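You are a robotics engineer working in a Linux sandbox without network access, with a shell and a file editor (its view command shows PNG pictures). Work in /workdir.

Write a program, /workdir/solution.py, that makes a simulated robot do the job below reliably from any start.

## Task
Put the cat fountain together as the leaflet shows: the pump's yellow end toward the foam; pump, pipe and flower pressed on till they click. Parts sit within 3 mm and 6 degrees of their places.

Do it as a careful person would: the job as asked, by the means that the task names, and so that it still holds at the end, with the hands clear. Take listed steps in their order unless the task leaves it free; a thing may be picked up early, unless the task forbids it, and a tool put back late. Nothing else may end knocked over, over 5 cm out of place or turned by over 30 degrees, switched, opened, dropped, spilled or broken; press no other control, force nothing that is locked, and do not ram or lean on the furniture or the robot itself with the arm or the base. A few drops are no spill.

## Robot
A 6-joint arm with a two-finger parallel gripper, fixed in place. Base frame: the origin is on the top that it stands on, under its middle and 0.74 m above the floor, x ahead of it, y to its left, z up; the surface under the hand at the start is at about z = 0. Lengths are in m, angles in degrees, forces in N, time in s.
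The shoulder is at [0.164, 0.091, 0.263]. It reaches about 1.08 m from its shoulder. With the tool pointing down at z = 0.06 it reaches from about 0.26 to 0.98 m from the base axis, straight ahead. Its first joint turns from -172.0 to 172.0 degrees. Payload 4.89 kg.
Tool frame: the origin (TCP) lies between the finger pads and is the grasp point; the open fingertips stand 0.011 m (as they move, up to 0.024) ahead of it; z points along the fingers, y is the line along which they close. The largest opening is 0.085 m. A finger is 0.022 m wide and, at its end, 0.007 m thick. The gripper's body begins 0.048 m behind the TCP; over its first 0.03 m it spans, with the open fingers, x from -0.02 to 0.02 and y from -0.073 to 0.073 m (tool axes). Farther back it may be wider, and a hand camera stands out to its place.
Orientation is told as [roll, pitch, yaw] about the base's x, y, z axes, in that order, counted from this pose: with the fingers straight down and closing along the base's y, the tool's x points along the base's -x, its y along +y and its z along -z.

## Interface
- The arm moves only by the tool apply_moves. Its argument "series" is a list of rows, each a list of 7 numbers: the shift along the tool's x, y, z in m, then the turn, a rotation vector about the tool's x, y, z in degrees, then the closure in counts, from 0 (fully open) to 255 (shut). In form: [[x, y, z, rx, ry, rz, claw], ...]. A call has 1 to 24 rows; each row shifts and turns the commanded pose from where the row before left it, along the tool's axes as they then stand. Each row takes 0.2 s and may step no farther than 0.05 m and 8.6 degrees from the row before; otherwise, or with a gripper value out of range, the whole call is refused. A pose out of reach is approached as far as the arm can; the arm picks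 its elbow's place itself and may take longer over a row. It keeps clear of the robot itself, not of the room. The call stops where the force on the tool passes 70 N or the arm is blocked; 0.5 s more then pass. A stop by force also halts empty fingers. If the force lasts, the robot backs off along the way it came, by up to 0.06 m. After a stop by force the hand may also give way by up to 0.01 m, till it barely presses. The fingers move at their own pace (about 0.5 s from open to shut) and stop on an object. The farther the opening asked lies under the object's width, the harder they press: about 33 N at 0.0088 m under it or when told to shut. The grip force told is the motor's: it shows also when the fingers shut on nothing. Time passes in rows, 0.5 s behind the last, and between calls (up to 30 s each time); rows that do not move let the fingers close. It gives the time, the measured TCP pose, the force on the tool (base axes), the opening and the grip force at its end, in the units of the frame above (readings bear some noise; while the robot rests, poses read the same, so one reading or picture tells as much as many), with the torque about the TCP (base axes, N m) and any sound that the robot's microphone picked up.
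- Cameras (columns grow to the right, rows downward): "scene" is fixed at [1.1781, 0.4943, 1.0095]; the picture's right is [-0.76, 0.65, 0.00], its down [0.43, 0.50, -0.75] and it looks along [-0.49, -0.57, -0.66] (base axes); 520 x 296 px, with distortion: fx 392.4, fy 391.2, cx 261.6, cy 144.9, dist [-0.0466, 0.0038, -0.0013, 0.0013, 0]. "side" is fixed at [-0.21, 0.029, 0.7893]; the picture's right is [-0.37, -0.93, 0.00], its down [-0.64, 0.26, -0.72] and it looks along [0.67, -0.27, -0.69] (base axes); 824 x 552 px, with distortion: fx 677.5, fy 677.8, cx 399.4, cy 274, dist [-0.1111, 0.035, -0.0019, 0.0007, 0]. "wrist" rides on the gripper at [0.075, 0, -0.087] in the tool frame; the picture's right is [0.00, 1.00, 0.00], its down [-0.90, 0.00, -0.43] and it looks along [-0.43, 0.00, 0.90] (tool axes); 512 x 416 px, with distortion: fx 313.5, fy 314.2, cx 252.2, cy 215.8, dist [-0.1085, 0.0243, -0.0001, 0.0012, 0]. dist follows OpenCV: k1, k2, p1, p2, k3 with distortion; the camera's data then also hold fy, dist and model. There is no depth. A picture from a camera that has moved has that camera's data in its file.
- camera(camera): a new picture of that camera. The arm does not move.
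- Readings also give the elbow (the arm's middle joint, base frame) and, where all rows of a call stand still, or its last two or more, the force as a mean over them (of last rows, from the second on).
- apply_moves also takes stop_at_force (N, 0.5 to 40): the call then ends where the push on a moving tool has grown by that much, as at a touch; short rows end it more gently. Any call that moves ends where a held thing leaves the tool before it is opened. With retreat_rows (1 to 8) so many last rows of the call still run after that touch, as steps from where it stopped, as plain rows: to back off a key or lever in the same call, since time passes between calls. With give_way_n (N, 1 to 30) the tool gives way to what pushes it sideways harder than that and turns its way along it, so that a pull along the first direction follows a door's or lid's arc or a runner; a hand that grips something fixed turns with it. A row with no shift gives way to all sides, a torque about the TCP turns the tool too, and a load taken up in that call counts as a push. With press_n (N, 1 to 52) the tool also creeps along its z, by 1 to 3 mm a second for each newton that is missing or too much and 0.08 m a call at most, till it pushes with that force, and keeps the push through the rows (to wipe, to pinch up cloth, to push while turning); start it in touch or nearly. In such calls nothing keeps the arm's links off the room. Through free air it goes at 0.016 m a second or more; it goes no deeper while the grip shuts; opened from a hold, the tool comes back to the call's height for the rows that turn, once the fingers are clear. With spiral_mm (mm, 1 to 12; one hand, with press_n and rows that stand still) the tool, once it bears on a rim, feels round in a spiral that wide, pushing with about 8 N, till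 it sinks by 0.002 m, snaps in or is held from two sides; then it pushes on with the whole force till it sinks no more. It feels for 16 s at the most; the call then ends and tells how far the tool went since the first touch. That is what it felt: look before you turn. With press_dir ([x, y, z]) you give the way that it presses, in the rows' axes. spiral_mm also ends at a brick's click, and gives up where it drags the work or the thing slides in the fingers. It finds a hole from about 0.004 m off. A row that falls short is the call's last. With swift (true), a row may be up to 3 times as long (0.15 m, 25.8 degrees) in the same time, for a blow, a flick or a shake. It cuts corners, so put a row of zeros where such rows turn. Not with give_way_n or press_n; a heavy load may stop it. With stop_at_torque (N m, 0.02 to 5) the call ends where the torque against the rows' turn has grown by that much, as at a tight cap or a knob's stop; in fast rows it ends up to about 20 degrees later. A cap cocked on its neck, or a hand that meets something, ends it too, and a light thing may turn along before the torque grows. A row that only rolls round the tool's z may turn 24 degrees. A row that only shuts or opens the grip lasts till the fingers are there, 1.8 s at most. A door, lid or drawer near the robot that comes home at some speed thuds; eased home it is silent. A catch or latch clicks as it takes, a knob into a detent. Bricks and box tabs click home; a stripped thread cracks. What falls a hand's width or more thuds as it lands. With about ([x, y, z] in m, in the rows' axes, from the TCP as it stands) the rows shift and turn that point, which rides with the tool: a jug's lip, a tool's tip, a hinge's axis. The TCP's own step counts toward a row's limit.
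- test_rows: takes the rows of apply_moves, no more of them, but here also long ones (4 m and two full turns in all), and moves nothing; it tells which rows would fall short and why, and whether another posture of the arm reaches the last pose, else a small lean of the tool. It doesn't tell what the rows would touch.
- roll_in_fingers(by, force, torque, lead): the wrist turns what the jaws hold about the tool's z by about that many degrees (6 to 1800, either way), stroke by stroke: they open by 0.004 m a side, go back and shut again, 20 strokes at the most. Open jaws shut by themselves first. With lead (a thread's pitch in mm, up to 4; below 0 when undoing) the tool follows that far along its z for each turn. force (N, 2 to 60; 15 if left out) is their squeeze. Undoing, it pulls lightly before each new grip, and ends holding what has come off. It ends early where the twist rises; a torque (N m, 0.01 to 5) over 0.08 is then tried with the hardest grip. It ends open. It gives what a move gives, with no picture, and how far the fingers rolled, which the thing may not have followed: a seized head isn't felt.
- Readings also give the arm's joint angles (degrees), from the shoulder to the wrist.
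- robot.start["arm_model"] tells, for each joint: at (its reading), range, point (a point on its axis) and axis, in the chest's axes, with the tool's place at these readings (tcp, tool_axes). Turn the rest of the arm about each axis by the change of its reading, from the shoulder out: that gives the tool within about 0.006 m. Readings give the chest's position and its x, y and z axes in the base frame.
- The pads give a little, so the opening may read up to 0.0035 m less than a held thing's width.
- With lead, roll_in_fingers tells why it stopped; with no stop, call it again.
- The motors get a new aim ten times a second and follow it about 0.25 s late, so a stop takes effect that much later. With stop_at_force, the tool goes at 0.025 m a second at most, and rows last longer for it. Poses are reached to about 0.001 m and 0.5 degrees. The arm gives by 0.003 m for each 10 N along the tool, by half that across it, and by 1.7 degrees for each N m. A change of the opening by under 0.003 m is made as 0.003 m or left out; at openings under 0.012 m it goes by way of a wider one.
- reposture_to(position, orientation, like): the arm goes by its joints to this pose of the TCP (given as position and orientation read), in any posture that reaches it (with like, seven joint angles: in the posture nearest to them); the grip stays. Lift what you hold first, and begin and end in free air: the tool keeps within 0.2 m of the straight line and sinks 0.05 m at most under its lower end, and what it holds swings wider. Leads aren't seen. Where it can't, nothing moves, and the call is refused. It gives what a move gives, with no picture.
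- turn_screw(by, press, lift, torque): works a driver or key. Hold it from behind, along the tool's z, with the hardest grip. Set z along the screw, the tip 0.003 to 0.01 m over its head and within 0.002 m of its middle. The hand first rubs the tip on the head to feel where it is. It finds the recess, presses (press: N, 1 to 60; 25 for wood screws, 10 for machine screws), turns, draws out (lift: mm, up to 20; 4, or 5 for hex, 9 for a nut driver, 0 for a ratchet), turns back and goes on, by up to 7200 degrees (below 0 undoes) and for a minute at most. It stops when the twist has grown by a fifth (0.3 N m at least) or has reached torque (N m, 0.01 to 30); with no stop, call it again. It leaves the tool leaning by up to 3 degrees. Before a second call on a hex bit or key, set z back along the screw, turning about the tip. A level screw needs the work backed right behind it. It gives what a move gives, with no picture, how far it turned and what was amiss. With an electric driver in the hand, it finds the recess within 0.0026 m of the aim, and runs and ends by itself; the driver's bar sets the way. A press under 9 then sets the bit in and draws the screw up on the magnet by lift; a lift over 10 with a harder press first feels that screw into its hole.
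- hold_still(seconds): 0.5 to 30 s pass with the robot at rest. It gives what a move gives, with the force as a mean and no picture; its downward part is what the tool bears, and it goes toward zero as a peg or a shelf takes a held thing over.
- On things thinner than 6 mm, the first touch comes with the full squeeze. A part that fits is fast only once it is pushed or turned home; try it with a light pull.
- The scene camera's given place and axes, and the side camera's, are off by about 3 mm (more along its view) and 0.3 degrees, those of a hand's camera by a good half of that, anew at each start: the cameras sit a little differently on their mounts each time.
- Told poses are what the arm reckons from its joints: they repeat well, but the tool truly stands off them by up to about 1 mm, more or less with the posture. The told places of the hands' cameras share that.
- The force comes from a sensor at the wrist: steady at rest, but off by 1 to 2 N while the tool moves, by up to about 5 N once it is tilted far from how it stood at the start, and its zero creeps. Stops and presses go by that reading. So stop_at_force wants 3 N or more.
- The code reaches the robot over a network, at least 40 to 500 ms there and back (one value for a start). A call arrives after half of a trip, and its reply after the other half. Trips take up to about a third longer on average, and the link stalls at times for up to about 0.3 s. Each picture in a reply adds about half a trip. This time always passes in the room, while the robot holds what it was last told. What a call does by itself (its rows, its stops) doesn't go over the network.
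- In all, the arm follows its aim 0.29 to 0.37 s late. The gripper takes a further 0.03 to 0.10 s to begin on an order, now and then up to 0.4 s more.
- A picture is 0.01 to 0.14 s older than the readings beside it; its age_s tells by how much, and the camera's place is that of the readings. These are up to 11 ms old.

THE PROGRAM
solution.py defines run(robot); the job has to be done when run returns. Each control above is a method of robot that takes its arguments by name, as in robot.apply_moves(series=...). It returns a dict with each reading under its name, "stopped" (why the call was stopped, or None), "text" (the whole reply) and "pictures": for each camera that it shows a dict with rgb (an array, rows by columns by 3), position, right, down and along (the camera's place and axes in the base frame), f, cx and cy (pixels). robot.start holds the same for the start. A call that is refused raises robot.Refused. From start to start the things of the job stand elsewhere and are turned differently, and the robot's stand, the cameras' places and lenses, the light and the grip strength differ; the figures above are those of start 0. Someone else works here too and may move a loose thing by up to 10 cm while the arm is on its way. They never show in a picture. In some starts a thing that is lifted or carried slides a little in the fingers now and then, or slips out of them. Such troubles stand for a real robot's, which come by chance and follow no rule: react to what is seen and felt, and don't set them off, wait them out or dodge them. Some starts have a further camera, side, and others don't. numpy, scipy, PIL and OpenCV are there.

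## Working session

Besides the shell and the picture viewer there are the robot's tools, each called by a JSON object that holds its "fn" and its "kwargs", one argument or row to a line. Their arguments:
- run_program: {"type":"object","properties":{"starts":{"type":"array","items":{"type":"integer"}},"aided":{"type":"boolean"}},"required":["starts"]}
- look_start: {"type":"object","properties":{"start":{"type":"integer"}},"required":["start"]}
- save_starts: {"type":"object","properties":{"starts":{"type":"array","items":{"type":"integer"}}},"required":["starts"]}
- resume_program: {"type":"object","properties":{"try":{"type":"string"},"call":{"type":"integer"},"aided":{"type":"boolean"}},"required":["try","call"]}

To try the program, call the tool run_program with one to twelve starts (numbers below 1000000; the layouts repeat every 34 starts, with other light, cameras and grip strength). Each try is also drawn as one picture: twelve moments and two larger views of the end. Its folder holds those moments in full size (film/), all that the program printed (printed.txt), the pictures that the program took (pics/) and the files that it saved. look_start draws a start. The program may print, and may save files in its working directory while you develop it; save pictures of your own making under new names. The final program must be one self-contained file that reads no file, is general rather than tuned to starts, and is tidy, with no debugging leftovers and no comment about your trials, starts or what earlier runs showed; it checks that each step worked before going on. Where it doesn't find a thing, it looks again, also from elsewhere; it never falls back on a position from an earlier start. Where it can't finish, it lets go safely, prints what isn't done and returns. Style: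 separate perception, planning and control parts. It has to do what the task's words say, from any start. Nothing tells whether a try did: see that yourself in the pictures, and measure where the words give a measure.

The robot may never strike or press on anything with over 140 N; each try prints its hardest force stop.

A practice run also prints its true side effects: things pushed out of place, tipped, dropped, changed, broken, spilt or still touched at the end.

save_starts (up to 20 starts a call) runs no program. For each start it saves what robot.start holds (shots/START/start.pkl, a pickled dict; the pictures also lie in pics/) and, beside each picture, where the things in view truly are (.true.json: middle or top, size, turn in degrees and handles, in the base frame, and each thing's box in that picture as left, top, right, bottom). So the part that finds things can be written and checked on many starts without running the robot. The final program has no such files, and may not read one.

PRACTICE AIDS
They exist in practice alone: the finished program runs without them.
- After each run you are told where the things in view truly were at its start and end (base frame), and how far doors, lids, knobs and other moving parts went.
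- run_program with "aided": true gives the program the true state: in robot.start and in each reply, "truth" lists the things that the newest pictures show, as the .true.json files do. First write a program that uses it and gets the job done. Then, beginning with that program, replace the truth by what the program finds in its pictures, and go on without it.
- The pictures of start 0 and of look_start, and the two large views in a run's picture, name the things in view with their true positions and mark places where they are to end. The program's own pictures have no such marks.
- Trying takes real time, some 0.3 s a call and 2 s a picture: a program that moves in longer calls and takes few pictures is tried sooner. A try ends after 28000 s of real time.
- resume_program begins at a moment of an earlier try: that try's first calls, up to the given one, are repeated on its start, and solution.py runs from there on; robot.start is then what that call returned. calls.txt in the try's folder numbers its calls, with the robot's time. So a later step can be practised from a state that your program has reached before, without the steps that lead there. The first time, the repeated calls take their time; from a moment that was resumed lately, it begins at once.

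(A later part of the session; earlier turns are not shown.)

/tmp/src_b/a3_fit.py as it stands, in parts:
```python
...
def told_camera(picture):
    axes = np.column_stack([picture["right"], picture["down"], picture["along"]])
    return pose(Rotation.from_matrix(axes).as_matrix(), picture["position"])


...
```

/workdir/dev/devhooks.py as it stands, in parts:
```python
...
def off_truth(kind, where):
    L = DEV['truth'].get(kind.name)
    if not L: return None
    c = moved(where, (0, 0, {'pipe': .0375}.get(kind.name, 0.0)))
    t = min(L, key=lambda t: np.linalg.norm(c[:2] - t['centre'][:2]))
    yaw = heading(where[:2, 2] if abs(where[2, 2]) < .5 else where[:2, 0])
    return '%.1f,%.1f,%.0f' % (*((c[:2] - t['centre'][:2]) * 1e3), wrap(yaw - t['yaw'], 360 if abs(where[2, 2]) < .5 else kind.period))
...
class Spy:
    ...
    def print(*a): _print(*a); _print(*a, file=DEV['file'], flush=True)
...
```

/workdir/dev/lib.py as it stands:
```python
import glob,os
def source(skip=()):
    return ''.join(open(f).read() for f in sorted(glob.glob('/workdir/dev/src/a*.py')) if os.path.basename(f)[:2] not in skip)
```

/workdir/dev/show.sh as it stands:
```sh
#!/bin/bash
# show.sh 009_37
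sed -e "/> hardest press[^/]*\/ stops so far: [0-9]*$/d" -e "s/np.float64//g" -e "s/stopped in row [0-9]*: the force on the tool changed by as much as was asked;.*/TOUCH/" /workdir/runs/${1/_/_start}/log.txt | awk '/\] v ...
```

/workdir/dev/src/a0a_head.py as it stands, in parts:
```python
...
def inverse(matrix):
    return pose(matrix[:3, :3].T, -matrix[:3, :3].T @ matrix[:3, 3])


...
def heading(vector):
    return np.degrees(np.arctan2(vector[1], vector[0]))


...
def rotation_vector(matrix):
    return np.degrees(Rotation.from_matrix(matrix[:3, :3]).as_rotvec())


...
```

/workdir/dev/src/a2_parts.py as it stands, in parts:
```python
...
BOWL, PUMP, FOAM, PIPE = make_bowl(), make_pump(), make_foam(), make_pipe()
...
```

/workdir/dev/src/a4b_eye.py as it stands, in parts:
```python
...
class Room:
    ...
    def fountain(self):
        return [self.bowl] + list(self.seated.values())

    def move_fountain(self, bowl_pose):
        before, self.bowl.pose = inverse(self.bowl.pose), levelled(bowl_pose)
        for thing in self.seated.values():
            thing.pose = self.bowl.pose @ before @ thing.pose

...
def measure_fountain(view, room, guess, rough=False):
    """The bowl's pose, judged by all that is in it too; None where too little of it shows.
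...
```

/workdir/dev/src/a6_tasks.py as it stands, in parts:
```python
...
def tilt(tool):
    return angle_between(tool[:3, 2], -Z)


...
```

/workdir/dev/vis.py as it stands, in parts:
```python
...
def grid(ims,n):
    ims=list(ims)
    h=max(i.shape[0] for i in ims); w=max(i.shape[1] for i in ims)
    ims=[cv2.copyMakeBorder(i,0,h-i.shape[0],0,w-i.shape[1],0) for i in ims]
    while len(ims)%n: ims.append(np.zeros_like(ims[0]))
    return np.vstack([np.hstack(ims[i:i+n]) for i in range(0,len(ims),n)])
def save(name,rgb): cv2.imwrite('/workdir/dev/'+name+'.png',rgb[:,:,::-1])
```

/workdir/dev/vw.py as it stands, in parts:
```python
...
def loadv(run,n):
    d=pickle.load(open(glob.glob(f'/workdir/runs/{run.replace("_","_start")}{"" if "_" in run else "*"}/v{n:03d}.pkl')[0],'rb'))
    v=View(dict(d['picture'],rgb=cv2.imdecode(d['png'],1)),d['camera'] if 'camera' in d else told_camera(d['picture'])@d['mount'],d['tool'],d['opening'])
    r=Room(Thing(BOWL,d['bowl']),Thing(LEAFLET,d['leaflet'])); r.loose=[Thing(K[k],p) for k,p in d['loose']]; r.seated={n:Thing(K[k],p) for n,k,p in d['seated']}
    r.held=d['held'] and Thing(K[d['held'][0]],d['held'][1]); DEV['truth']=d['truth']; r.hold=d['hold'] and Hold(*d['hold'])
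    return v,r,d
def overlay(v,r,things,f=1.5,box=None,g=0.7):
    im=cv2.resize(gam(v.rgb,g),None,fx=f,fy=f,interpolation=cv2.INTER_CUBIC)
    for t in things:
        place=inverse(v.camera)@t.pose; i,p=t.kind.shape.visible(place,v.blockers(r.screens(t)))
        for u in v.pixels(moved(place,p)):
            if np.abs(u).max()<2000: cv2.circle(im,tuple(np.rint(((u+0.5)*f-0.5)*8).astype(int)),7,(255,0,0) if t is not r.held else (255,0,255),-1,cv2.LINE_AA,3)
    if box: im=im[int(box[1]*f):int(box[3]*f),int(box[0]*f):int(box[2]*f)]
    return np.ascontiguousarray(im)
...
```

```bash
cd /workdir/dev && ./show.sh 021_60 | cut -c1-200 | grep -n -E "PLAN|CHECK|mount|^[a-z]" | head -40; ./show.sh 021_60 | cut -c1-200 | awk '/PLAN filter holder/{c++} c==1' | head -70; cat vw.py
```

```text
2:v1 [10] bowl [0.71, 0.54, 0.54, 0.4] 3.7,1.4,0
3:v2 [16] bowl [0.71, 0.56, 0.5, 0.39] -0.2,-1.2,1
4:v3 [21] bowl [0.36, 0.3, 0.25, 0.24] -3.3,0.8,0
5:[21] mount [-0.41 -1.32  0.21] [ 0.13 -0.15  0.  ] [(0.613198134978072), (0.48556174137473307)] 1.3,0.4,0
6:v4 [25] leaflet [-10.09   8.71   0.28] 0.88 50
9:v5 [34] leaflet [ 3.33 -0.68 -0.04] 0.79 123
12:v6 [48] spot [('foam', 0.83, '-1.7,1.6,0'), ('dish', 0.38, '-2.8,2.5,-1'), ('pipe', 0.21, '948.7,52.1,3'), ('pipe', 0.21, '647.9,-226.0,84'), ('pipe', 0.2, '651.3,-221.7,101'), ('pipe', 0.2, '628.0,-1
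14:v7 [60] spot [('pipe', 0.45, '-139.3,196.0,3')]
16:v8 [71] leaflet [-2.03  0.09  0.54] 0.59 232
19:v9 [80] leaflet [-0.08 -1.17  0.44] 0.54 268
22:[80] PLAN pump True 0.78 15.01 15.0
23:v10 [96] lying pump 0.58 -0.7,0.6,0 2.5
24:v11 [98] lying pump 0.63 -0.6,0.8,1 0.22
26:v12 [107] held pump fast [-0.22 -0.69 -0.43] [ 0.04 -0.31 -0.11] [0.55 0.59 0.55 0.6  0.62]
27:v13 [112] held pump fast [-0.25 -0.68 -0.45] [ 0.01 -0.32 -0.15] [0.61 0.65 0.58 0.66 0.67]
29:v14 [116] held pump fast [-0.72 -0.55 -0.36] [ 0.01 -0.38 -0.04] [0.5  0.56 0.49 0.54 0.57]
38:v15 [133] fountain [-0.21  0.07  0.06  0.72] 0.48 546 0.2,0.7,-0
39:[133] CHECK pump [ 0.94 -0.44  0.  ] [ 0.    0.   -0.74] 0.59 [3.47 1.18 1.04] [  2.99 -10.88   0.7 ] 0.69 True
40:[133] PLAN foam True 0.46 0.01 0.0
41:v16 [137] lying foam 0.86 -0.1,-0.1,-0 2.37
42:v17 [140] lying foam 0.87 0.4,-0.1,0 0.49
44:v18 [149] held foam fast [-0.78 -0.5  -0.13] [ 0.03  0.03 -0.03] [0.73 0.73 0.73 0.77 0.77]
45:v19 [157] held foam fast [-0.76 -0.55 -0.11] [-0.    0.03 -0.03] [0.78 0.77 0.78 0.8  0.82]
47:v20 [161] held foam fast [-0.8  -0.65 -0.12] [ 0.02  0.04 -0.04] [0.74 0.74 0.74 0.78 0.8 ]
51:v21 [167] held foam fast [-0.78 -0.57 -0.12] [-0.    0.04 -0.02] [0.75 0.75 0.74 0.79 0.81]
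55:v22 [172] held foam fast [-0.78 -0.56 -0.12] [-0.01  0.04 -0.02] [0.73 0.73 0.72 0.77 0.8 ]
59:v23 [178] held foam fast [-0.77 -0.55 -0.12] [-0.    0.04 -0.02] [0.76 0.76 0.75 0.79 0.81]
63:v24 [183] held foam fast [-0.77 -0.58 -0.12] [-0.01  0.04 -0.02] [0.75 0.75 0.74 0.78 0.81]
67:v25 [189] held foam fast [-0.78 -0.57 -0.12] [-0.    0.04 -0.02] [0.75 0.75 0.74 0.79 0.81]
71:v26 [194] held foam fast [-0.77 -0.55 -0.12] [-0.    0.04 -0.02] [0.75 0.75 0.74 0.78 0.8 ]
75:v27 [200] held foam fast [-0.78 -0.59 -0.12] [ 0.    0.04 -0.02] [0.75 0.75 0.74 0.79 0.81]
79:v28 [205] held foam fast [-0.78 -0.58 -0.12] [-0.    0.04 -0.02] [0.75 0.75 0.74 0.79 0.81]
83:v29 [211] held foam fast [-0.77 -0.56 -0.12] [-0.    0.04 -0.01] [0.76 0.75 0.75 0.79 0.81]
87:v30 [216] held foam fast [-0.78 -0.57 -0.12] [-0.    0.04 -0.03] [0.74 0.74 0.73 0.77 0.8 ]
91:v31 [222] held foam fast [-0.78 -0.56 -0.12] [-0.    0.04 -0.02] [0.75 0.75 0.74 0.79 0.81]
95:v32 [227] held foam fast [-0.79 -0.55 -0.12] [-0.    0.04 -0.01] [0.74 0.74 0.73 0.77 0.8 ]
99:foam: the part does not go in
100:v33 [232] held foam fast [-0.82 -0.56 -0.13] [-0.    0.04 -0.02] [0.73 0.73 0.71 0.77 0.8 ]
101:v34 [243] held foam fast [-0.77 -0.52 -0.14] [ 0.03  0.04 -0.04] [0.76 0.75 0.75 0.79 0.81]
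103:v35 [254] fountain [ 2.85 -1.58 -0.52  0.43] 0.61 531 -0.8,0.9,0
[776] PLAN filter holder True 0.07 0.05 0.0
v120 [781] lying holder 0.67 1.6,1.8,0 3.55
v121 [784] lying holder 0.79 1.5,1.9,-0 1.45
[791] gripped 0.03 0.03 32.5
v122 [793] held holder fast [-0.15 -0.78 -0.53] [-0.    0.15  0.04] [0.82 0.82 0.82 0.82 0.83]
v123 [798] held holder fast [-0.14 -0.72 -0.54] [0.   0.2  0.04] [0.81 0.8  0.81 0.81 0.81]
[798] fountain [-0.2  -0.76 -0.05  0.06] 0.63 76 -1.4,-0.2,-0
v124 [801] held holder fast [-0.13 -0.73 -0.54] [0.   0.2  0.04] [0.8  0.8  0.8  0.81 0.81]
[801] fountain [-0.04  0.22 -0.16 -0.02] 0.32 168 -1.4,0.1,-1
[806]    > TOUCH
[806] touch holder [-0.43 -0.01 59.66] [0.03 0.1  0.27] [-0.2 -0.5  1.4] True
v125 [806] held holder fast [-0.1  -0.73 -0.62] [0.04 0.7  0.04] [0.82 0.82 0.82 0.82 0.82]
v126 [808] held holder fast [-0.1  -0.74 -0.61] [0.04 0.7  0.04] [0.81 0.81 0.81 0.82 0.82]
[808] fountain [-0.11  0.03 -0.03 -0.01] 0.34 168 -1.5,0.1,-1
[812]    > TOUCH
[812] touch holder [ 0.09  0.29 59.63] [-0.07 -0.14 -0.2 ] [-1.   0.   0.9] True
v127 [812] held holder fast [-0.11 -0.74 -0.64] [0.04 1.02 0.02] [0.81 0.81 0.81 0.81 0.81]
v128 [814] held holder fast [-0.12 -0.74 -0.63] [0.05 1.02 0.02] [0.81 0.81 0.81 0.81 0.81]
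[814] fountain [-0.2  -0.26  0.08 -0.02] 0.36 168 -1.8,-0.1,-1
[818]    > TOUCH
[818] touch holder [ 0.05  0.28 59.85] [ 0.32  0.05 -0.26] [-0.4  0.2  1.7] True
v129 [818] held holder fast [-0.11 -0.75 -0.66] [0.05 1.32 0.03] [0.81 0.82 0.81 0.82 0.82]
v130 [820] held holder fast [-0.11 -0.75 -0.66] [0.05 1.32 0.03] [0.81 0.82 0.81 0.82 0.82]
[820] fountain [ 0.   -0.09  0.03 -0.03] 0.39 168 -1.8,-0.2,-1
[824]    > TOUCH
[824] touch holder [-0.23  0.2  59.58] [0.02 0.05 0.21] [-0.8 -0.2  1.7] True
v131 [824] held holder fast [-0.1  -0.75 -0.7 ] [0.06 1.58 0.03] [0.8  0.81 0.8  0.81 0.82]
v132 [826] held holder fast [-0.11 -0.75 -0.7 ] [0.06 1.58 0.03] [0.81 0.82 0.81 0.82 0.82]
[826] fountain [-0.07  0.03  0.01 -0.02] 0.38 168 -1.9,-0.1,-1
[830]    > TOUCH
[830] touch holder [-0.25 -0.23 59.52] [-0.25  0.04  0.19] [-1.5 -0.1  1. ] True
v133 [830] held holder slid-swung [-0.3  -0.76 -0.61] [0.08 2.79 0.02] [0.78 0.82 0.78 0.82 0.82]
v134 [834] held holder fast [ 0.04 -0.04 -0.1 ] [-0.02 -0.02 -0.  ] [0.81 0.81 0.81 0.81 0.81]
[834] fountain [ 0.13 -0.32  0.14  0.03] 0.32 168 -1.8,-0.5,-0
[838]    > TOUCH
[838] touch holder [-0.38 -0.03 59.55] [ 0.07 -0.06 -0.14] [-1.  -0.1  0.9] True
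v135 [838] held holder fast [ 0.04 -0.05 -0.18] [0.02 0.68 0.  ] [0.81 0.81 0.81 0.81 0.81]
v136 [840] held holder fast [ 0.04 -0.04 -0.17] [0.02 0.68 0.  ] [0.81 0.81 0.81 0.81 0.81]
[840] fountain [ 0.04 -0.58  0.14  0.  ] 0.36 168 -1.9,-1.0,-0
[844]    > TOUCH
[844] touch holder [ 0.05  0.45 59.83] [ 0.06  0.1  -0.28] [-0.5 -0.6  1.2] True
v137 [844] held holder fast [ 0.04 -0.05 -0.19] [ 0.02  0.93 -0.01] [0.81 0.81 0.81 0.81 0.81]
v138 [846] held holder fast [ 0.04 -0.05 -0.19] [ 0.02  0.93 -0.01] [0.81 0.81 0.81 0.81 0.81]
[846] fountain [0.06 0.27 0.05 0.01] 0.37 168 -1.8,-0.8,-0
[850]    > TOUCH
[850] touch holder [-0.39  0.12 59.36] [ 0.21 -0.09  0.17] [-0.2  0.   1.3] True
v139 [850] held holder slid-swung [-0.15 -0.05 -0.21] [ 0.03  3.32 -0.06] [0.73 0.8  0.73 0.79 0.8 ]
v140 [853] held holder fast [ 0.    0.01 -0.02] [ 0.    0.01 -0.  ] [0.8 0.8 0.8 0.8 0.8]
[853] fountain [-0.2   0.65 -0.03 -0.  ] 0.28 170 -1.8,-0.1,-0
[853] fountain [2.37 3.03 0.87 0.01] 0.48 172 1.3,1.5,-0
[853] fountain [-3.06 -0.89  0.75 -0.03] 0.54 128 43.0,23.1,-0
[853] fountain [ 0.4  -1.25  0.33  0.03] 0.28 99 8.3,31.9,-1
[858]    > TOUCH
[858] touch holder [-0.12  0.06 59.65] [ 0.01 -0.21 -0.34] [-0.8  1.   1.5] True
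v141 [858] held holder fast [ 0.02  0.   -0.04] [ 0.02 -0.03  0.  ] [0.8 0.8 0.8 0.8 0.8]
v142 [860] held holder fast [-0.    0.   -0.02] [0.02 0.02 0.  ] [0.81 0.81 0.81 0.81 0.81]
[860] fountain [-0.    0.35  0.03  0.02] 0.48 170 1.4,1.9,-0
[864]    > TOUCH
[864] touch holder [-0.09  0.46 59.65] [ 0.01 -0.22  0.23] [-0.2  0.1  1.2] True
v143 [864] held holder fast [ 0.01 -0.   -0.05] [0.01 0.19 0.  ] [0.81 0.81 0.81 0.81 0.81]
v144 [866] held holder fast [ 0.01  0.   -0.05] [0.01 0.18 0.  ] [0.81 0.81 0.81 0.81 0.81]
[866] fountain [ 0.13  0.08 -0.05  0.02] 0.48 170 1.5,1.9,-0
[870]    > TOUCH
[870] touch holder [ 0.27  0.   59.87] [0.04 0.28 0.34] [ 0.  -0.5  1.4] True
v145 [870] held holder fast [ 0.02 -0.   -0.06] [0.03 0.17 0.  ] [0.81 0.81 0.81 0.81 0.81]
v146 [872] held holder fast [ 0.01 -0.01 -0.05] [0.02 0.19 0.  ] [0.8 0.8 0.8 0.8 0.8]
[872] fountain [ 0.14 -0.11 -0.01  0.02] 0.48 170 1.6,1.8,-0
[876]    > TOUCH
[876] touch holder [ 0.02  0.21 57.68] [-0.07 -0.13 -0.1 ] [-0.1 -0.1  1.6] True
v147 [876] held holder fast [ 0.01 -0.01 -0.05] [0.03 0.19 0.  ] [0.81 0.81 0.81 0.8  0.8 ]
import lib,sys,glob,pickle; exec(lib.source()); exec(open('/workdir/dev/devhooks.py').read())
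from vis import gam,grid,save
K={k.name:k for k in (BOWL,PUMP,FOAM,PIPE,HOLDER,FILTER,DISH,FLOWER,LEAFLET)}
def loadv(run,n):
    d=pickle.load(open(glob.glob(f'/workdir/runs/{run.replace("_","_start")}{"" if "_" in run else "*"}/v{n:03d}.pkl')[0],'rb'))
    v=View(dict(d['picture'],rgb=cv2.imdecode(d['png'],1)),d['camera'] if 'camera' in d else told_camera(d['picture'])@d['mount'],d['tool'],d['opening'])
    r=Room(Thing(BOWL,d['bowl']),Thing(LEAFLET,d['leaflet'])); r.loose=[Thing(K[k],p) for k,p in d['loose']]; r.seated={n:Thing(K[k],p) for n,k,p in d['seated']}
    r.held=d['held'] and Thing(K[d['held'][0]],d['held'][1]); DEV['truth']=d['truth']; r.hold=d['hold'] and Hold(*d['hold'])
    return v,r,d
def overlay(v,r,things,f=1.5,box=None,g=0.7):
    im=cv2.resize(gam(v.rgb,g),None,fx=f,fy=f,interpolation=cv2.INTER_CUBIC)
    for t in things:
        place=inverse(v.camera)@t.pose; i,p=t.kind.shape.visible(place,v.blockers(r.screens(t)))
        for u in v.pixels(moved(place,p)):
            if np.abs(u).max()<2000: cv2.circle(im,tuple(np.rint(((u+0.5)*f-0.5)*8).astype(int)),7,(255,0,0) if t is not r.held else (255,0,255),-1,cv2.LINE_AA,3)
    if box: im=im[int(box[1]*f):int(box[3]*f),int(box[0]*f):int(box[2]*f)]
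    return np.ascontiguousarray(im)
if __name__=='__main__':
    ims=[]; f=float(sys.argv[2])
    for n in map(int,sys.argv[3:]):
        v,r,d=loadv(sys.argv[1],n); im=overlay(v,r,r.fountain()+r.loose+([r.held] if r.held else []),f)
        cv2.putText(im,f"{n} {d['label']}",(5,18),0,.6,(255,255,0),2); ims.append(im)
    save('a',grid(ims,max(1,int(1600/(512*f)))))
```

```bash
cd /workdir/dev && python3 vw.py 021_60 1.5 15 19 20 35
```

```text
(no output)
```

View /workdir/dev/a.png

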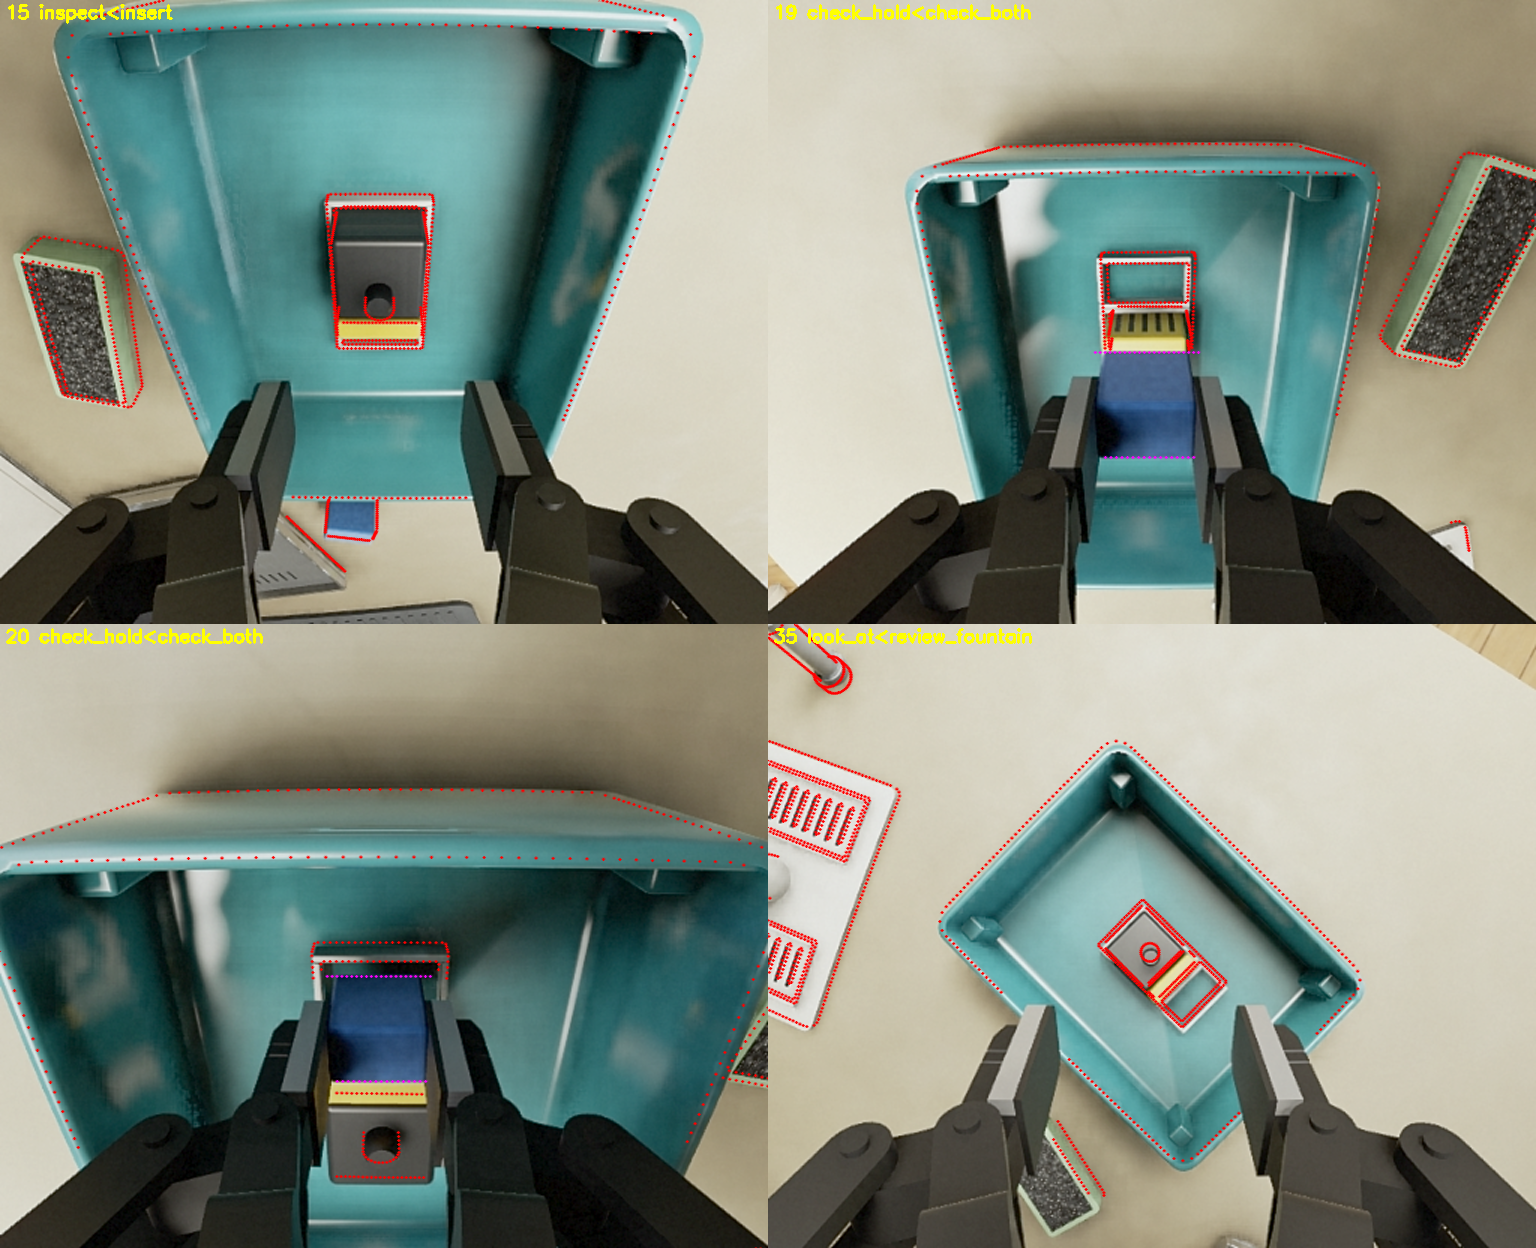

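```bash
cd /workdir/dev && ./show.sh 021_60 | cut -c1-200 | awk '/PLAN pipe/{c++} c>=1' | grep -v -E "held holder fast|TOUCH" | awk '/PLAN filter holder/{h++} h<=3' | cut -c1-150 | head -120
```

```text
[712] PLAN pipe True 1.11 29.99 30.0
v113 [724] lying pipe 0.3 1.0,-0.5,3 2.78
v114 [727] lying pipe 0.45 1.5,-0.4,3 0.47
[734] gripped 0.02 0.02 32.6
v115 [736] held pipe fast [-0.48 -0.51 -0.06] [0.03 0.36 0.  ] [0.71 0.72 0.7  0.75 0.75]
v116 [740] held pipe fast [-0.59 -0.5  -0.04] [ 0. -0.  0.] [0.71 0.7  0.71 0.73 0.73]
[740] fountain [ 1.58  0.72  0.1  -0.2 ] 0.58 190 0.3,3.2,-0
v117 [744] held pipe fast [-0.5  -0.53 -0.04] [0.01 0.05 0.  ] [0.73 0.73 0.73 0.76 0.76]
[744] fountain [ 0.19  0.17  0.17 -0.12] 0.5 244 0.5,3.4,0
[748] touch pipe [ 0.2  -0.6   6.99] [-0.01  0.07 -0.22] [0.2 0.2 0.7] True
[750] touch pipe [ 0.34 -0.98  1.41] [-0.18  0.17 -0.21] [ 0.4 -1.4  2.3] True
v118 [755] fountain [ 0.54 -1.96 -0.46  0.19] 0.56 550 0.6,1.3,-0
[755] CHECK pipe [ 0.59 -0.79  0.  ] [0.   0.   0.45] 0.61 [ 0.02 -1.27  2.64] [-0.56  0.96  0.24] 0.64 False
[764] top 0.81
[765] push [-0.1  0.3  5.7] 0.1
[767] push [-0.2  0.7 10.1] 0.2
[768] push [-0.5  0.6 15.4] 0.5
[770]    > heard: snap
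[770] push [-2.8  1.2 19. ] 1.5
v119 [776] fountain [-1.39 -1.19  0.04  0.38] 0.66 670 -1.1,0.5,-0
[776] PLAN filter holder True 0.07 0.05 0.0
v120 [781] lying holder 0.67 1.6,1.8,0 3.55
v121 [784] lying holder 0.79 1.5,1.9,-0 1.45
[791] gripped 0.03 0.03 32.5
[798] fountain [-0.2  -0.76 -0.05  0.06] 0.63 76 -1.4,-0.2,-0
[801] fountain [-0.04  0.22 -0.16 -0.02] 0.32 168 -1.4,0.1,-1
[806] touch holder [-0.43 -0.01 59.66] [0.03 0.1  0.27] [-0.2 -0.5  1.4] True
[808] fountain [-0.11  0.03 -0.03 -0.01] 0.34 168 -1.5,0.1,-1
[812] touch holder [ 0.09  0.29 59.63] [-0.07 -0.14 -0.2 ] [-1.   0.   0.9] True
[814] fountain [-0.2  -0.26  0.08 -0.02] 0.36 168 -1.8,-0.1,-1
[818] touch holder [ 0.05  0.28 59.85] [ 0.32  0.05 -0.26] [-0.4  0.2  1.7] True
[820] fountain [ 0.   -0.09  0.03 -0.03] 0.39 168 -1.8,-0.2,-1
[824] touch holder [-0.23  0.2  59.58] [0.02 0.05 0.21] [-0.8 -0.2  1.7] True
[826] fountain [-0.07  0.03  0.01 -0.02] 0.38 168 -1.9,-0.1,-1
[830] touch holder [-0.25 -0.23 59.52] [-0.25  0.04  0.19] [-1.5 -0.1  1. ] True
v133 [830] held holder slid-swung [-0.3  -0.76 -0.61] [0.08 2.79 0.02] [0.78 0.82 0.78 0.82 0.82]
[834] fountain [ 0.13 -0.32  0.14  0.03] 0.32 168 -1.8,-0.5,-0
[838] touch holder [-0.38 -0.03 59.55] [ 0.07 -0.06 -0.14] [-1.  -0.1  0.9] True
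[840] fountain [ 0.04 -0.58  0.14  0.  ] 0.36 168 -1.9,-1.0,-0
[844] touch holder [ 0.05  0.45 59.83] [ 0.06  0.1  -0.28] [-0.5 -0.6  1.2] True
[846] fountain [0.06 0.27 0.05 0.01] 0.37 168 -1.8,-0.8,-0
[850] touch holder [-0.39  0.12 59.36] [ 0.21 -0.09  0.17] [-0.2  0.   1.3] True
v139 [850] held holder slid-swung [-0.15 -0.05 -0.21] [ 0.03  3.32 -0.06] [0.73 0.8  0.73 0.79 0.8 ]
[853] fountain [-0.2   0.65 -0.03 -0.  ] 0.28 170 -1.8,-0.1,-0
[853] fountain [2.37 3.03 0.87 0.01] 0.48 172 1.3,1.5,-0
[853] fountain [-3.06 -0.89  0.75 -0.03] 0.54 128 43.0,23.1,-0
[853] fountain [ 0.4  -1.25  0.33  0.03] 0.28 99 8.3,31.9,-1
[858] touch holder [-0.12  0.06 59.65] [ 0.01 -0.21 -0.34] [-0.8  1.   1.5] True
[860] fountain [-0.    0.35  0.03  0.02] 0.48 170 1.4,1.9,-0
[864] touch holder [-0.09  0.46 59.65] [ 0.01 -0.22  0.23] [-0.2  0.1  1.2] True
[866] fountain [ 0.13  0.08 -0.05  0.02] 0.48 170 1.5,1.9,-0
[870] touch holder [ 0.27  0.   59.87] [0.04 0.28 0.34] [ 0.  -0.5  1.4] True
[872] fountain [ 0.14 -0.11 -0.01  0.02] 0.48 170 1.6,1.8,-0
[876] touch holder [ 0.02  0.21 57.68] [-0.07 -0.13 -0.1 ] [-0.1 -0.1  1.6] True
[879] fountain [-0.05 -0.08  0.04  0.03] 0.48 170 1.5,1.7,-0
[882] touch holder [-0.56 -0.21 59.77] [ 0.02  0.07 -0.12] [-0.3  0.6  1.5] True
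filter holder: the part does not go in
v152 [907] fountain [-1.05  0.86 -0.2   0.17] 0.63 679 0.7,2.8,-0
[907] PLAN filter holder True 0.07 0.0 0.0
v153 [916] lying holder 0.67 -0.4,1.0,-0 3.27
v154 [919] lying holder 0.8 -0.4,1.1,-0 1.46
[926] gripped 0.03 0.03 32.8
[932] fountain [ 0.31 -0.36  0.08  0.07] 0.78 77 1.0,2.4,-0
[936] fountain [ 0.23 -0.59  0.02  0.01] 0.78 168 1.0,1.7,-0
[940] touch holder [ 0.16 -0.52 59.86] [ 0.1   0.04 -0.17] [-0.8  0.7  1.2] True
[943] fountain [0.29 0.18 0.01 0.  ] 0.81 168 1.4,1.8,-0
[946] touch holder [ 0.1  -0.31 59.85] [0.12 0.06 0.31] [-0.8  0.9  1.4] True
[949] fountain [ 0.15 -0.53  0.01  0.01] 0.8 168 1.4,1.3,-0
[953] touch holder [ 0.27 -0.06 59.96] [0.11 0.06 0.3 ] [-0.4  0.   1.7] True
[955] fountain [0.02 0.23 0.02 0.01] 0.82 168 1.5,1.5,-0
[959] touch holder [-0.48  0.03 59.77] [-0.29  0.26 -0.22] [-1.   0.4  1.4] True
[961] fountain [ 0.07  0.11 -0.02  0.02] 0.82 168 1.5,1.6,-0
[965] touch holder [-0.27 -0.78 59.66] [ 0.12 -0.05 -0.2 ] [-0.7  0.1  1.4] True
[967] fountain [ 0.17 -0.23  0.    0.01] 0.82 168 1.7,1.3,-0
[971] touch holder [ 0.1   0.32 59.77] [0.12 0.08 0.  ] [-0.5  0.2  1.5] True
[974] fountain [-0.01  0.06 -0.03  0.01] 0.82 168 1.7,1.4,-0
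[978] touch holder [ 0.26 -0.91 59.77] [-0.27  0.2   0.03] [-0.6  0.4  1.7] True
[980] fountain [-0.    0.04  0.03  0.01] 0.8 168 1.7,1.4,-0
[984] touch holder [ 0.68  0.16 59.71] [-0.13 -0.2   0.01] [-0.2  0.7  1.6] True
[986] fountain [-0.09 -0.01  0.04  0.01] 0.78 168 1.6,1.5,-0
[990] touch holder [-0.13 -0.02 59.82] [-0.11 -0.08 -0.02] [-1.4  0.4  1.2] True
[992] fountain [-0.   -0.01 -0.03  0.02] 0.81 168 1.6,1.4,-0
[996] touch holder [ 0.18  0.12 59.83] [-0.12 -0.09  0.11] [-0.8  0.7  2.3] True
[998] fountain [-0.03  0.03 -0.01  0.01] 0.81 168 1.6,1.5,-0
[1002] touch holder [-0.26  0.04 59.73] [0.07 0.21 0.11] [-0.9  0.6  1.6] True
[1004] fountain [-0.11  0.05  0.    0.02] 0.81 168 1.5,1.6,-0
[1008] touch holder [ 0.32  0.08 59.93] [-0.12 -0.19  0.11] [0.  0.6 1.5] True
[1010] fountain [ 0.15 -0.01  0.03  0.02] 0.78 168 1.6,1.5,-0
[1015] touch holder [ 0.09  0.3  57.94] [-0.07 -0.16  0.08] [-0.6  0.8  1. ] True
filter holder: the part does not go in
v185 [1034] fountain [-3.98 -0.69 -0.07  0.49] 0.65 603 -2.4,1.8,-0
[1034] PLAN filter holder True 0.07 0.0 0.0
v186 [1038] lying holder 0.68 0.3,1.4,-0 1.93
v187 [1041] lying holder 0.77 0.2,1.9,-0 1.63
[1047] gripped 0.03 0.03 32.5
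[1054] fountain [-0.12  0.14  0.1   0.01] 0.6 76 -2.5,2.0,-0
[1058] fountain [-0.09  0.55 -0.07  0.01] 0.79 168 -2.5,2.5,-0
[1065] touch holder [0.31 0.11 3.41] [ 0.1   0.02 -0.  ] [-0.3 -0.1  1.1] True
[1068] fountain [ 0.53 -0.82  0.05  0.68] 0.42 317 -2.1,1.6,-0
[1072] touch holder [ 0.48 -0.12  3.52] [-0.23  0.02 -0.04] [-0.8  0.2  0.3] True
[1074] fountain [-0.36  0.49  0.12  0.69] 0.38 317 -2.4,2.2,-0
[1078] touch holder [0.33 0.56 3.48] [-0.08 -0.19 -0.05] [0.1 0.9 2.3] True
[1080] fountain [-0.23 -0.45  0.    0.63] 0.4 318 -2.7,1.8,-0
[1085] touch holder [0.43 0.24 3.43] [ 0.01 -0.08 -0.12] [-0.7  1.3  1.5] True
[1087] fountain [ 0.41  0.21 -0.15  0.76] 0.43 317 -2.3,1.9,-0
[1091] touch holder [ 0.62 -0.07  3.57] [-0.06 -0.09  0.14] [0.2 0.8 1. ] True
[1093] fountain [-0.03 -0.25  0.01  0.71] 0.4 317 -2.4,1.7,-0
[1098] touch holder [-0.03 -0.54  3.6 ] [-0.09 -0.04 -0.19] [-0.8  1.2  1.1] True
[1100] fountain [-0.23  0.06  0.02  0.6 ] 0.43 317 -2.6,1.8,-0
[1104] touch holder [0.03 0.72 5.95] [ 0.07  0.05 -0.19] [ 1.8  2.6 -1.1] True
[1106] fountain [ 0.12 -0.11  0.05  0.84] 0.45 320 -2.5,1.7,-0
[1110] touch holder [-0.31 -0.02  6.55] [0.03 0.44 0.03] [-0.4  1.4 -0.3] True
[1112] fountain [ 0.12 -0.08 -0.03  0.7 ] 0.47 316 -2.4,1.6,-0
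[1117] touch holder [0.99 0.16 3.45] [0.07 0.04 0.07] [-0.9  0.7  1.3] True
[1119] fountain [-0.22 -0.12  0.04  0.64] 0.38 314 -2.6,1.5,-0
[1123] touch holder [ 0.65 -0.58  3.38] [-0.27 -0.03  0.02] [-0.6  0.4  1.6] True
[1126] fountain [0.07 0.02 0.05 0.59] 0.39 313 -2.5,1.5,-0
[1130] touch holder [0.17 1.46 3.81] [ 0.2   0.02 -0.04] [ 2.3  3.1 -0.8] True
[1132] fountain [ 0.24 -0.11 -0.07  0.75] 0.45 316 -2.3,1.3,-0
[1136] touch holder [-0.15  0.04  3.67] [0.16 0.13 0.01] [-0.5  1.  -1. ] True
```

```bash
cd /workdir/dev && cat > t_f.py <<'E'
from vw import *
run=sys.argv[1]; ims=[]
for n in map(int,sys.argv[2:]):
    v,r,d=loadv(run,n)
    print(n,'prior',off_truth(BOWL,r.bowl.pose))
    told=told_camera(d['picture']); print('  told vs used', (inverse(told)@v.camera)[:3,3]*1e3, rotation_vector(inverse(told)@v.camera))
    ims.append(overlay(v,r,r.fountain(),1.5))
    f=measure_fountain(v,r,r.bowl.pose); r.move_fountain(f.pose)
    ims.append(overlay(v,r,r.fountain(),1.5))
save('a',grid(ims,2))
E
python3 t_f.py 021_60 20 124
```

```text
20 prior 0.8,2.6,0
  told vs used [ 0.05 -1.27  0.53] [ 0.08 -0.14 -0.04]
[0] fountain [-4.06 -0.23  0.34  0.06] 0.39 285 -3.2,3.4,1
124 prior -1.4,-0.2,-0
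  told vs used [ 0.03 -1.19  0.2 ] [ 0.04 -0.14 -0.01]
[0] fountain [-0.04  0.22 -0.16 -0.02] 0.32 168 -1.4,0.1,-1
```

```bash
cd /workdir/dev && cat > t_y.py <<'E'
from vw import *
run=sys.argv[1]
for n in map(int,sys.argv[2:]):
    v,r,d=loadv(run,n)
    rel=inverse(r.bowl.pose)@v.camera
    print(n,d['label'],'tool',v.tool[:3,3].round(4),'yaw',heading(v.tool[:2,0]).round(1),'tilt',tilt(v.tool).round(1),'cam in bowl',(rel[:3,3]*1e3).round(), off_truth(BOWL,r.bowl.pose))
E
python3 t_y.py 021_60 1 2 3 13 14 15 19 20 35 116 117 118 119 123 124 152 156 157 185 189 190 192; python3 vw.py 021_60 1.5 156 157 190 192
```

```text
1 look_at<measure_bowl tool [ 0.59 -0.14  0.2 ] yaw -180.0 tilt 25.4 cam in bowl [ -1.   1. 309.] 0.7,-7.2,-1
2 look_at<measure_bowl tool [ 0.55 -0.16  0.15] yaw 60.0 tilt 25.4 cam in bowl [ -1.  -0. 260.] 3.7,1.4,0
3 look_at<measure_bowl tool [ 0.5  -0.17  0.22] yaw -39.2 tilt 31.7 cam in bowl [-27. -99. 321.] -0.2,-1.2,1
13 check_hold<check_both tool [ 0.55 -0.13  0.13] yaw 165.0 tilt 14.5 cam in bowl [-100.    2.  199.] 1.3,0.4,0
14 check_hold<check_both tool [ 0.55 -0.13  0.06] yaw 164.5 tilt 14.9 cam in bowl [-99.   1. 125.] -0.5,0.8,-0
15 inspect<insert tool [ 0.54 -0.13  0.12] yaw 165.0 tilt 14.5 cam in bowl [-110.    1.  188.] 0.4,0.6,-0
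19 check_hold<check_both tool [ 0.6  -0.14  0.13] yaw -15.4 tilt 0.1 cam in bowl [116.  -1. 219.] 0.2,0.7,-0
20 check_hold<check_both tool [ 0.6  -0.14  0.06] yaw -14.8 tilt 0.2 cam in bowl [116.  -1. 146.] 0.8,2.6,0
35 look_at<review_fountain tool [ 0.57 -0.16  0.22] yaw 120.1 tilt 25.5 cam in bowl [ -1.   0. 330.] -3.2,3.2,1
116 check_hold<check_both tool [ 0.56 -0.13  0.16] yaw -164.0 tilt 29.7 cam in bowl [-14.  -9. 276.] -1.4,2.9,-0
117 check_hold<check_both tool [ 0.56 -0.13  0.12] yaw -164.2 tilt 30.1 cam in bowl [-13.  -8. 234.] 0.3,3.2,-0
118 inspect<insert tool [ 0.58 -0.12  0.18] yaw -163.8 tilt 30.1 cam in bowl [  4.   2. 294.] 0.5,3.4,0
119 look_at<review_fountain tool [ 0.57 -0.16  0.22] yaw 119.7 tilt 25.6 cam in bowl [ -1.   0. 330.] 0.6,1.3,-0
123 check_hold<check_both tool [ 0.55 -0.15  0.17] yaw 75.7 tilt 0.1 cam in bowl [  1.  60. 259.] -1.1,0.5,-0
124 check_hold<check_both tool [ 0.55 -0.13  0.16] yaw 75.7 tilt 0.2 cam in bowl [  2.  76. 243.] -1.4,-0.2,-0
152 look_at<review_fountain tool [ 0.54 -0.1   0.22] yaw -60.0 tilt 25.3 cam in bowl [  1.  -1. 330.] 1.5,1.7,-0
156 check_hold<check_both tool [ 0.55 -0.15  0.17] yaw 75.8 tilt 0.4 cam in bowl [  1.  60. 260.] 0.7,2.8,-0
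157 check_hold<check_both tool [ 0.56 -0.13  0.16] yaw 75.8 tilt 0.4 cam in bowl [  1.  77. 243.] 1.0,2.4,-0
185 look_at<review_fountain tool [ 0.54 -0.16  0.22] yaw 60.2 tilt 25.3 cam in bowl [ -0.   2. 330.] 1.6,1.5,-0
189 check_hold<check_both tool [ 0.55 -0.15  0.17] yaw 75.6 tilt 0.2 cam in bowl [  2.  60. 260.] -2.4,1.8,-0
190 check_hold<check_both tool [ 0.55 -0.13  0.16] yaw 75.5 tilt 0.2 cam in bowl [  2.  76. 243.] -2.5,2.0,-0
192 check_hold<check_both tool [ 0.55 -0.13  0.1 ] yaw 75.6 tilt 0.6 cam in bowl [  2.  77. 183.] -2.5,2.5,-0
```

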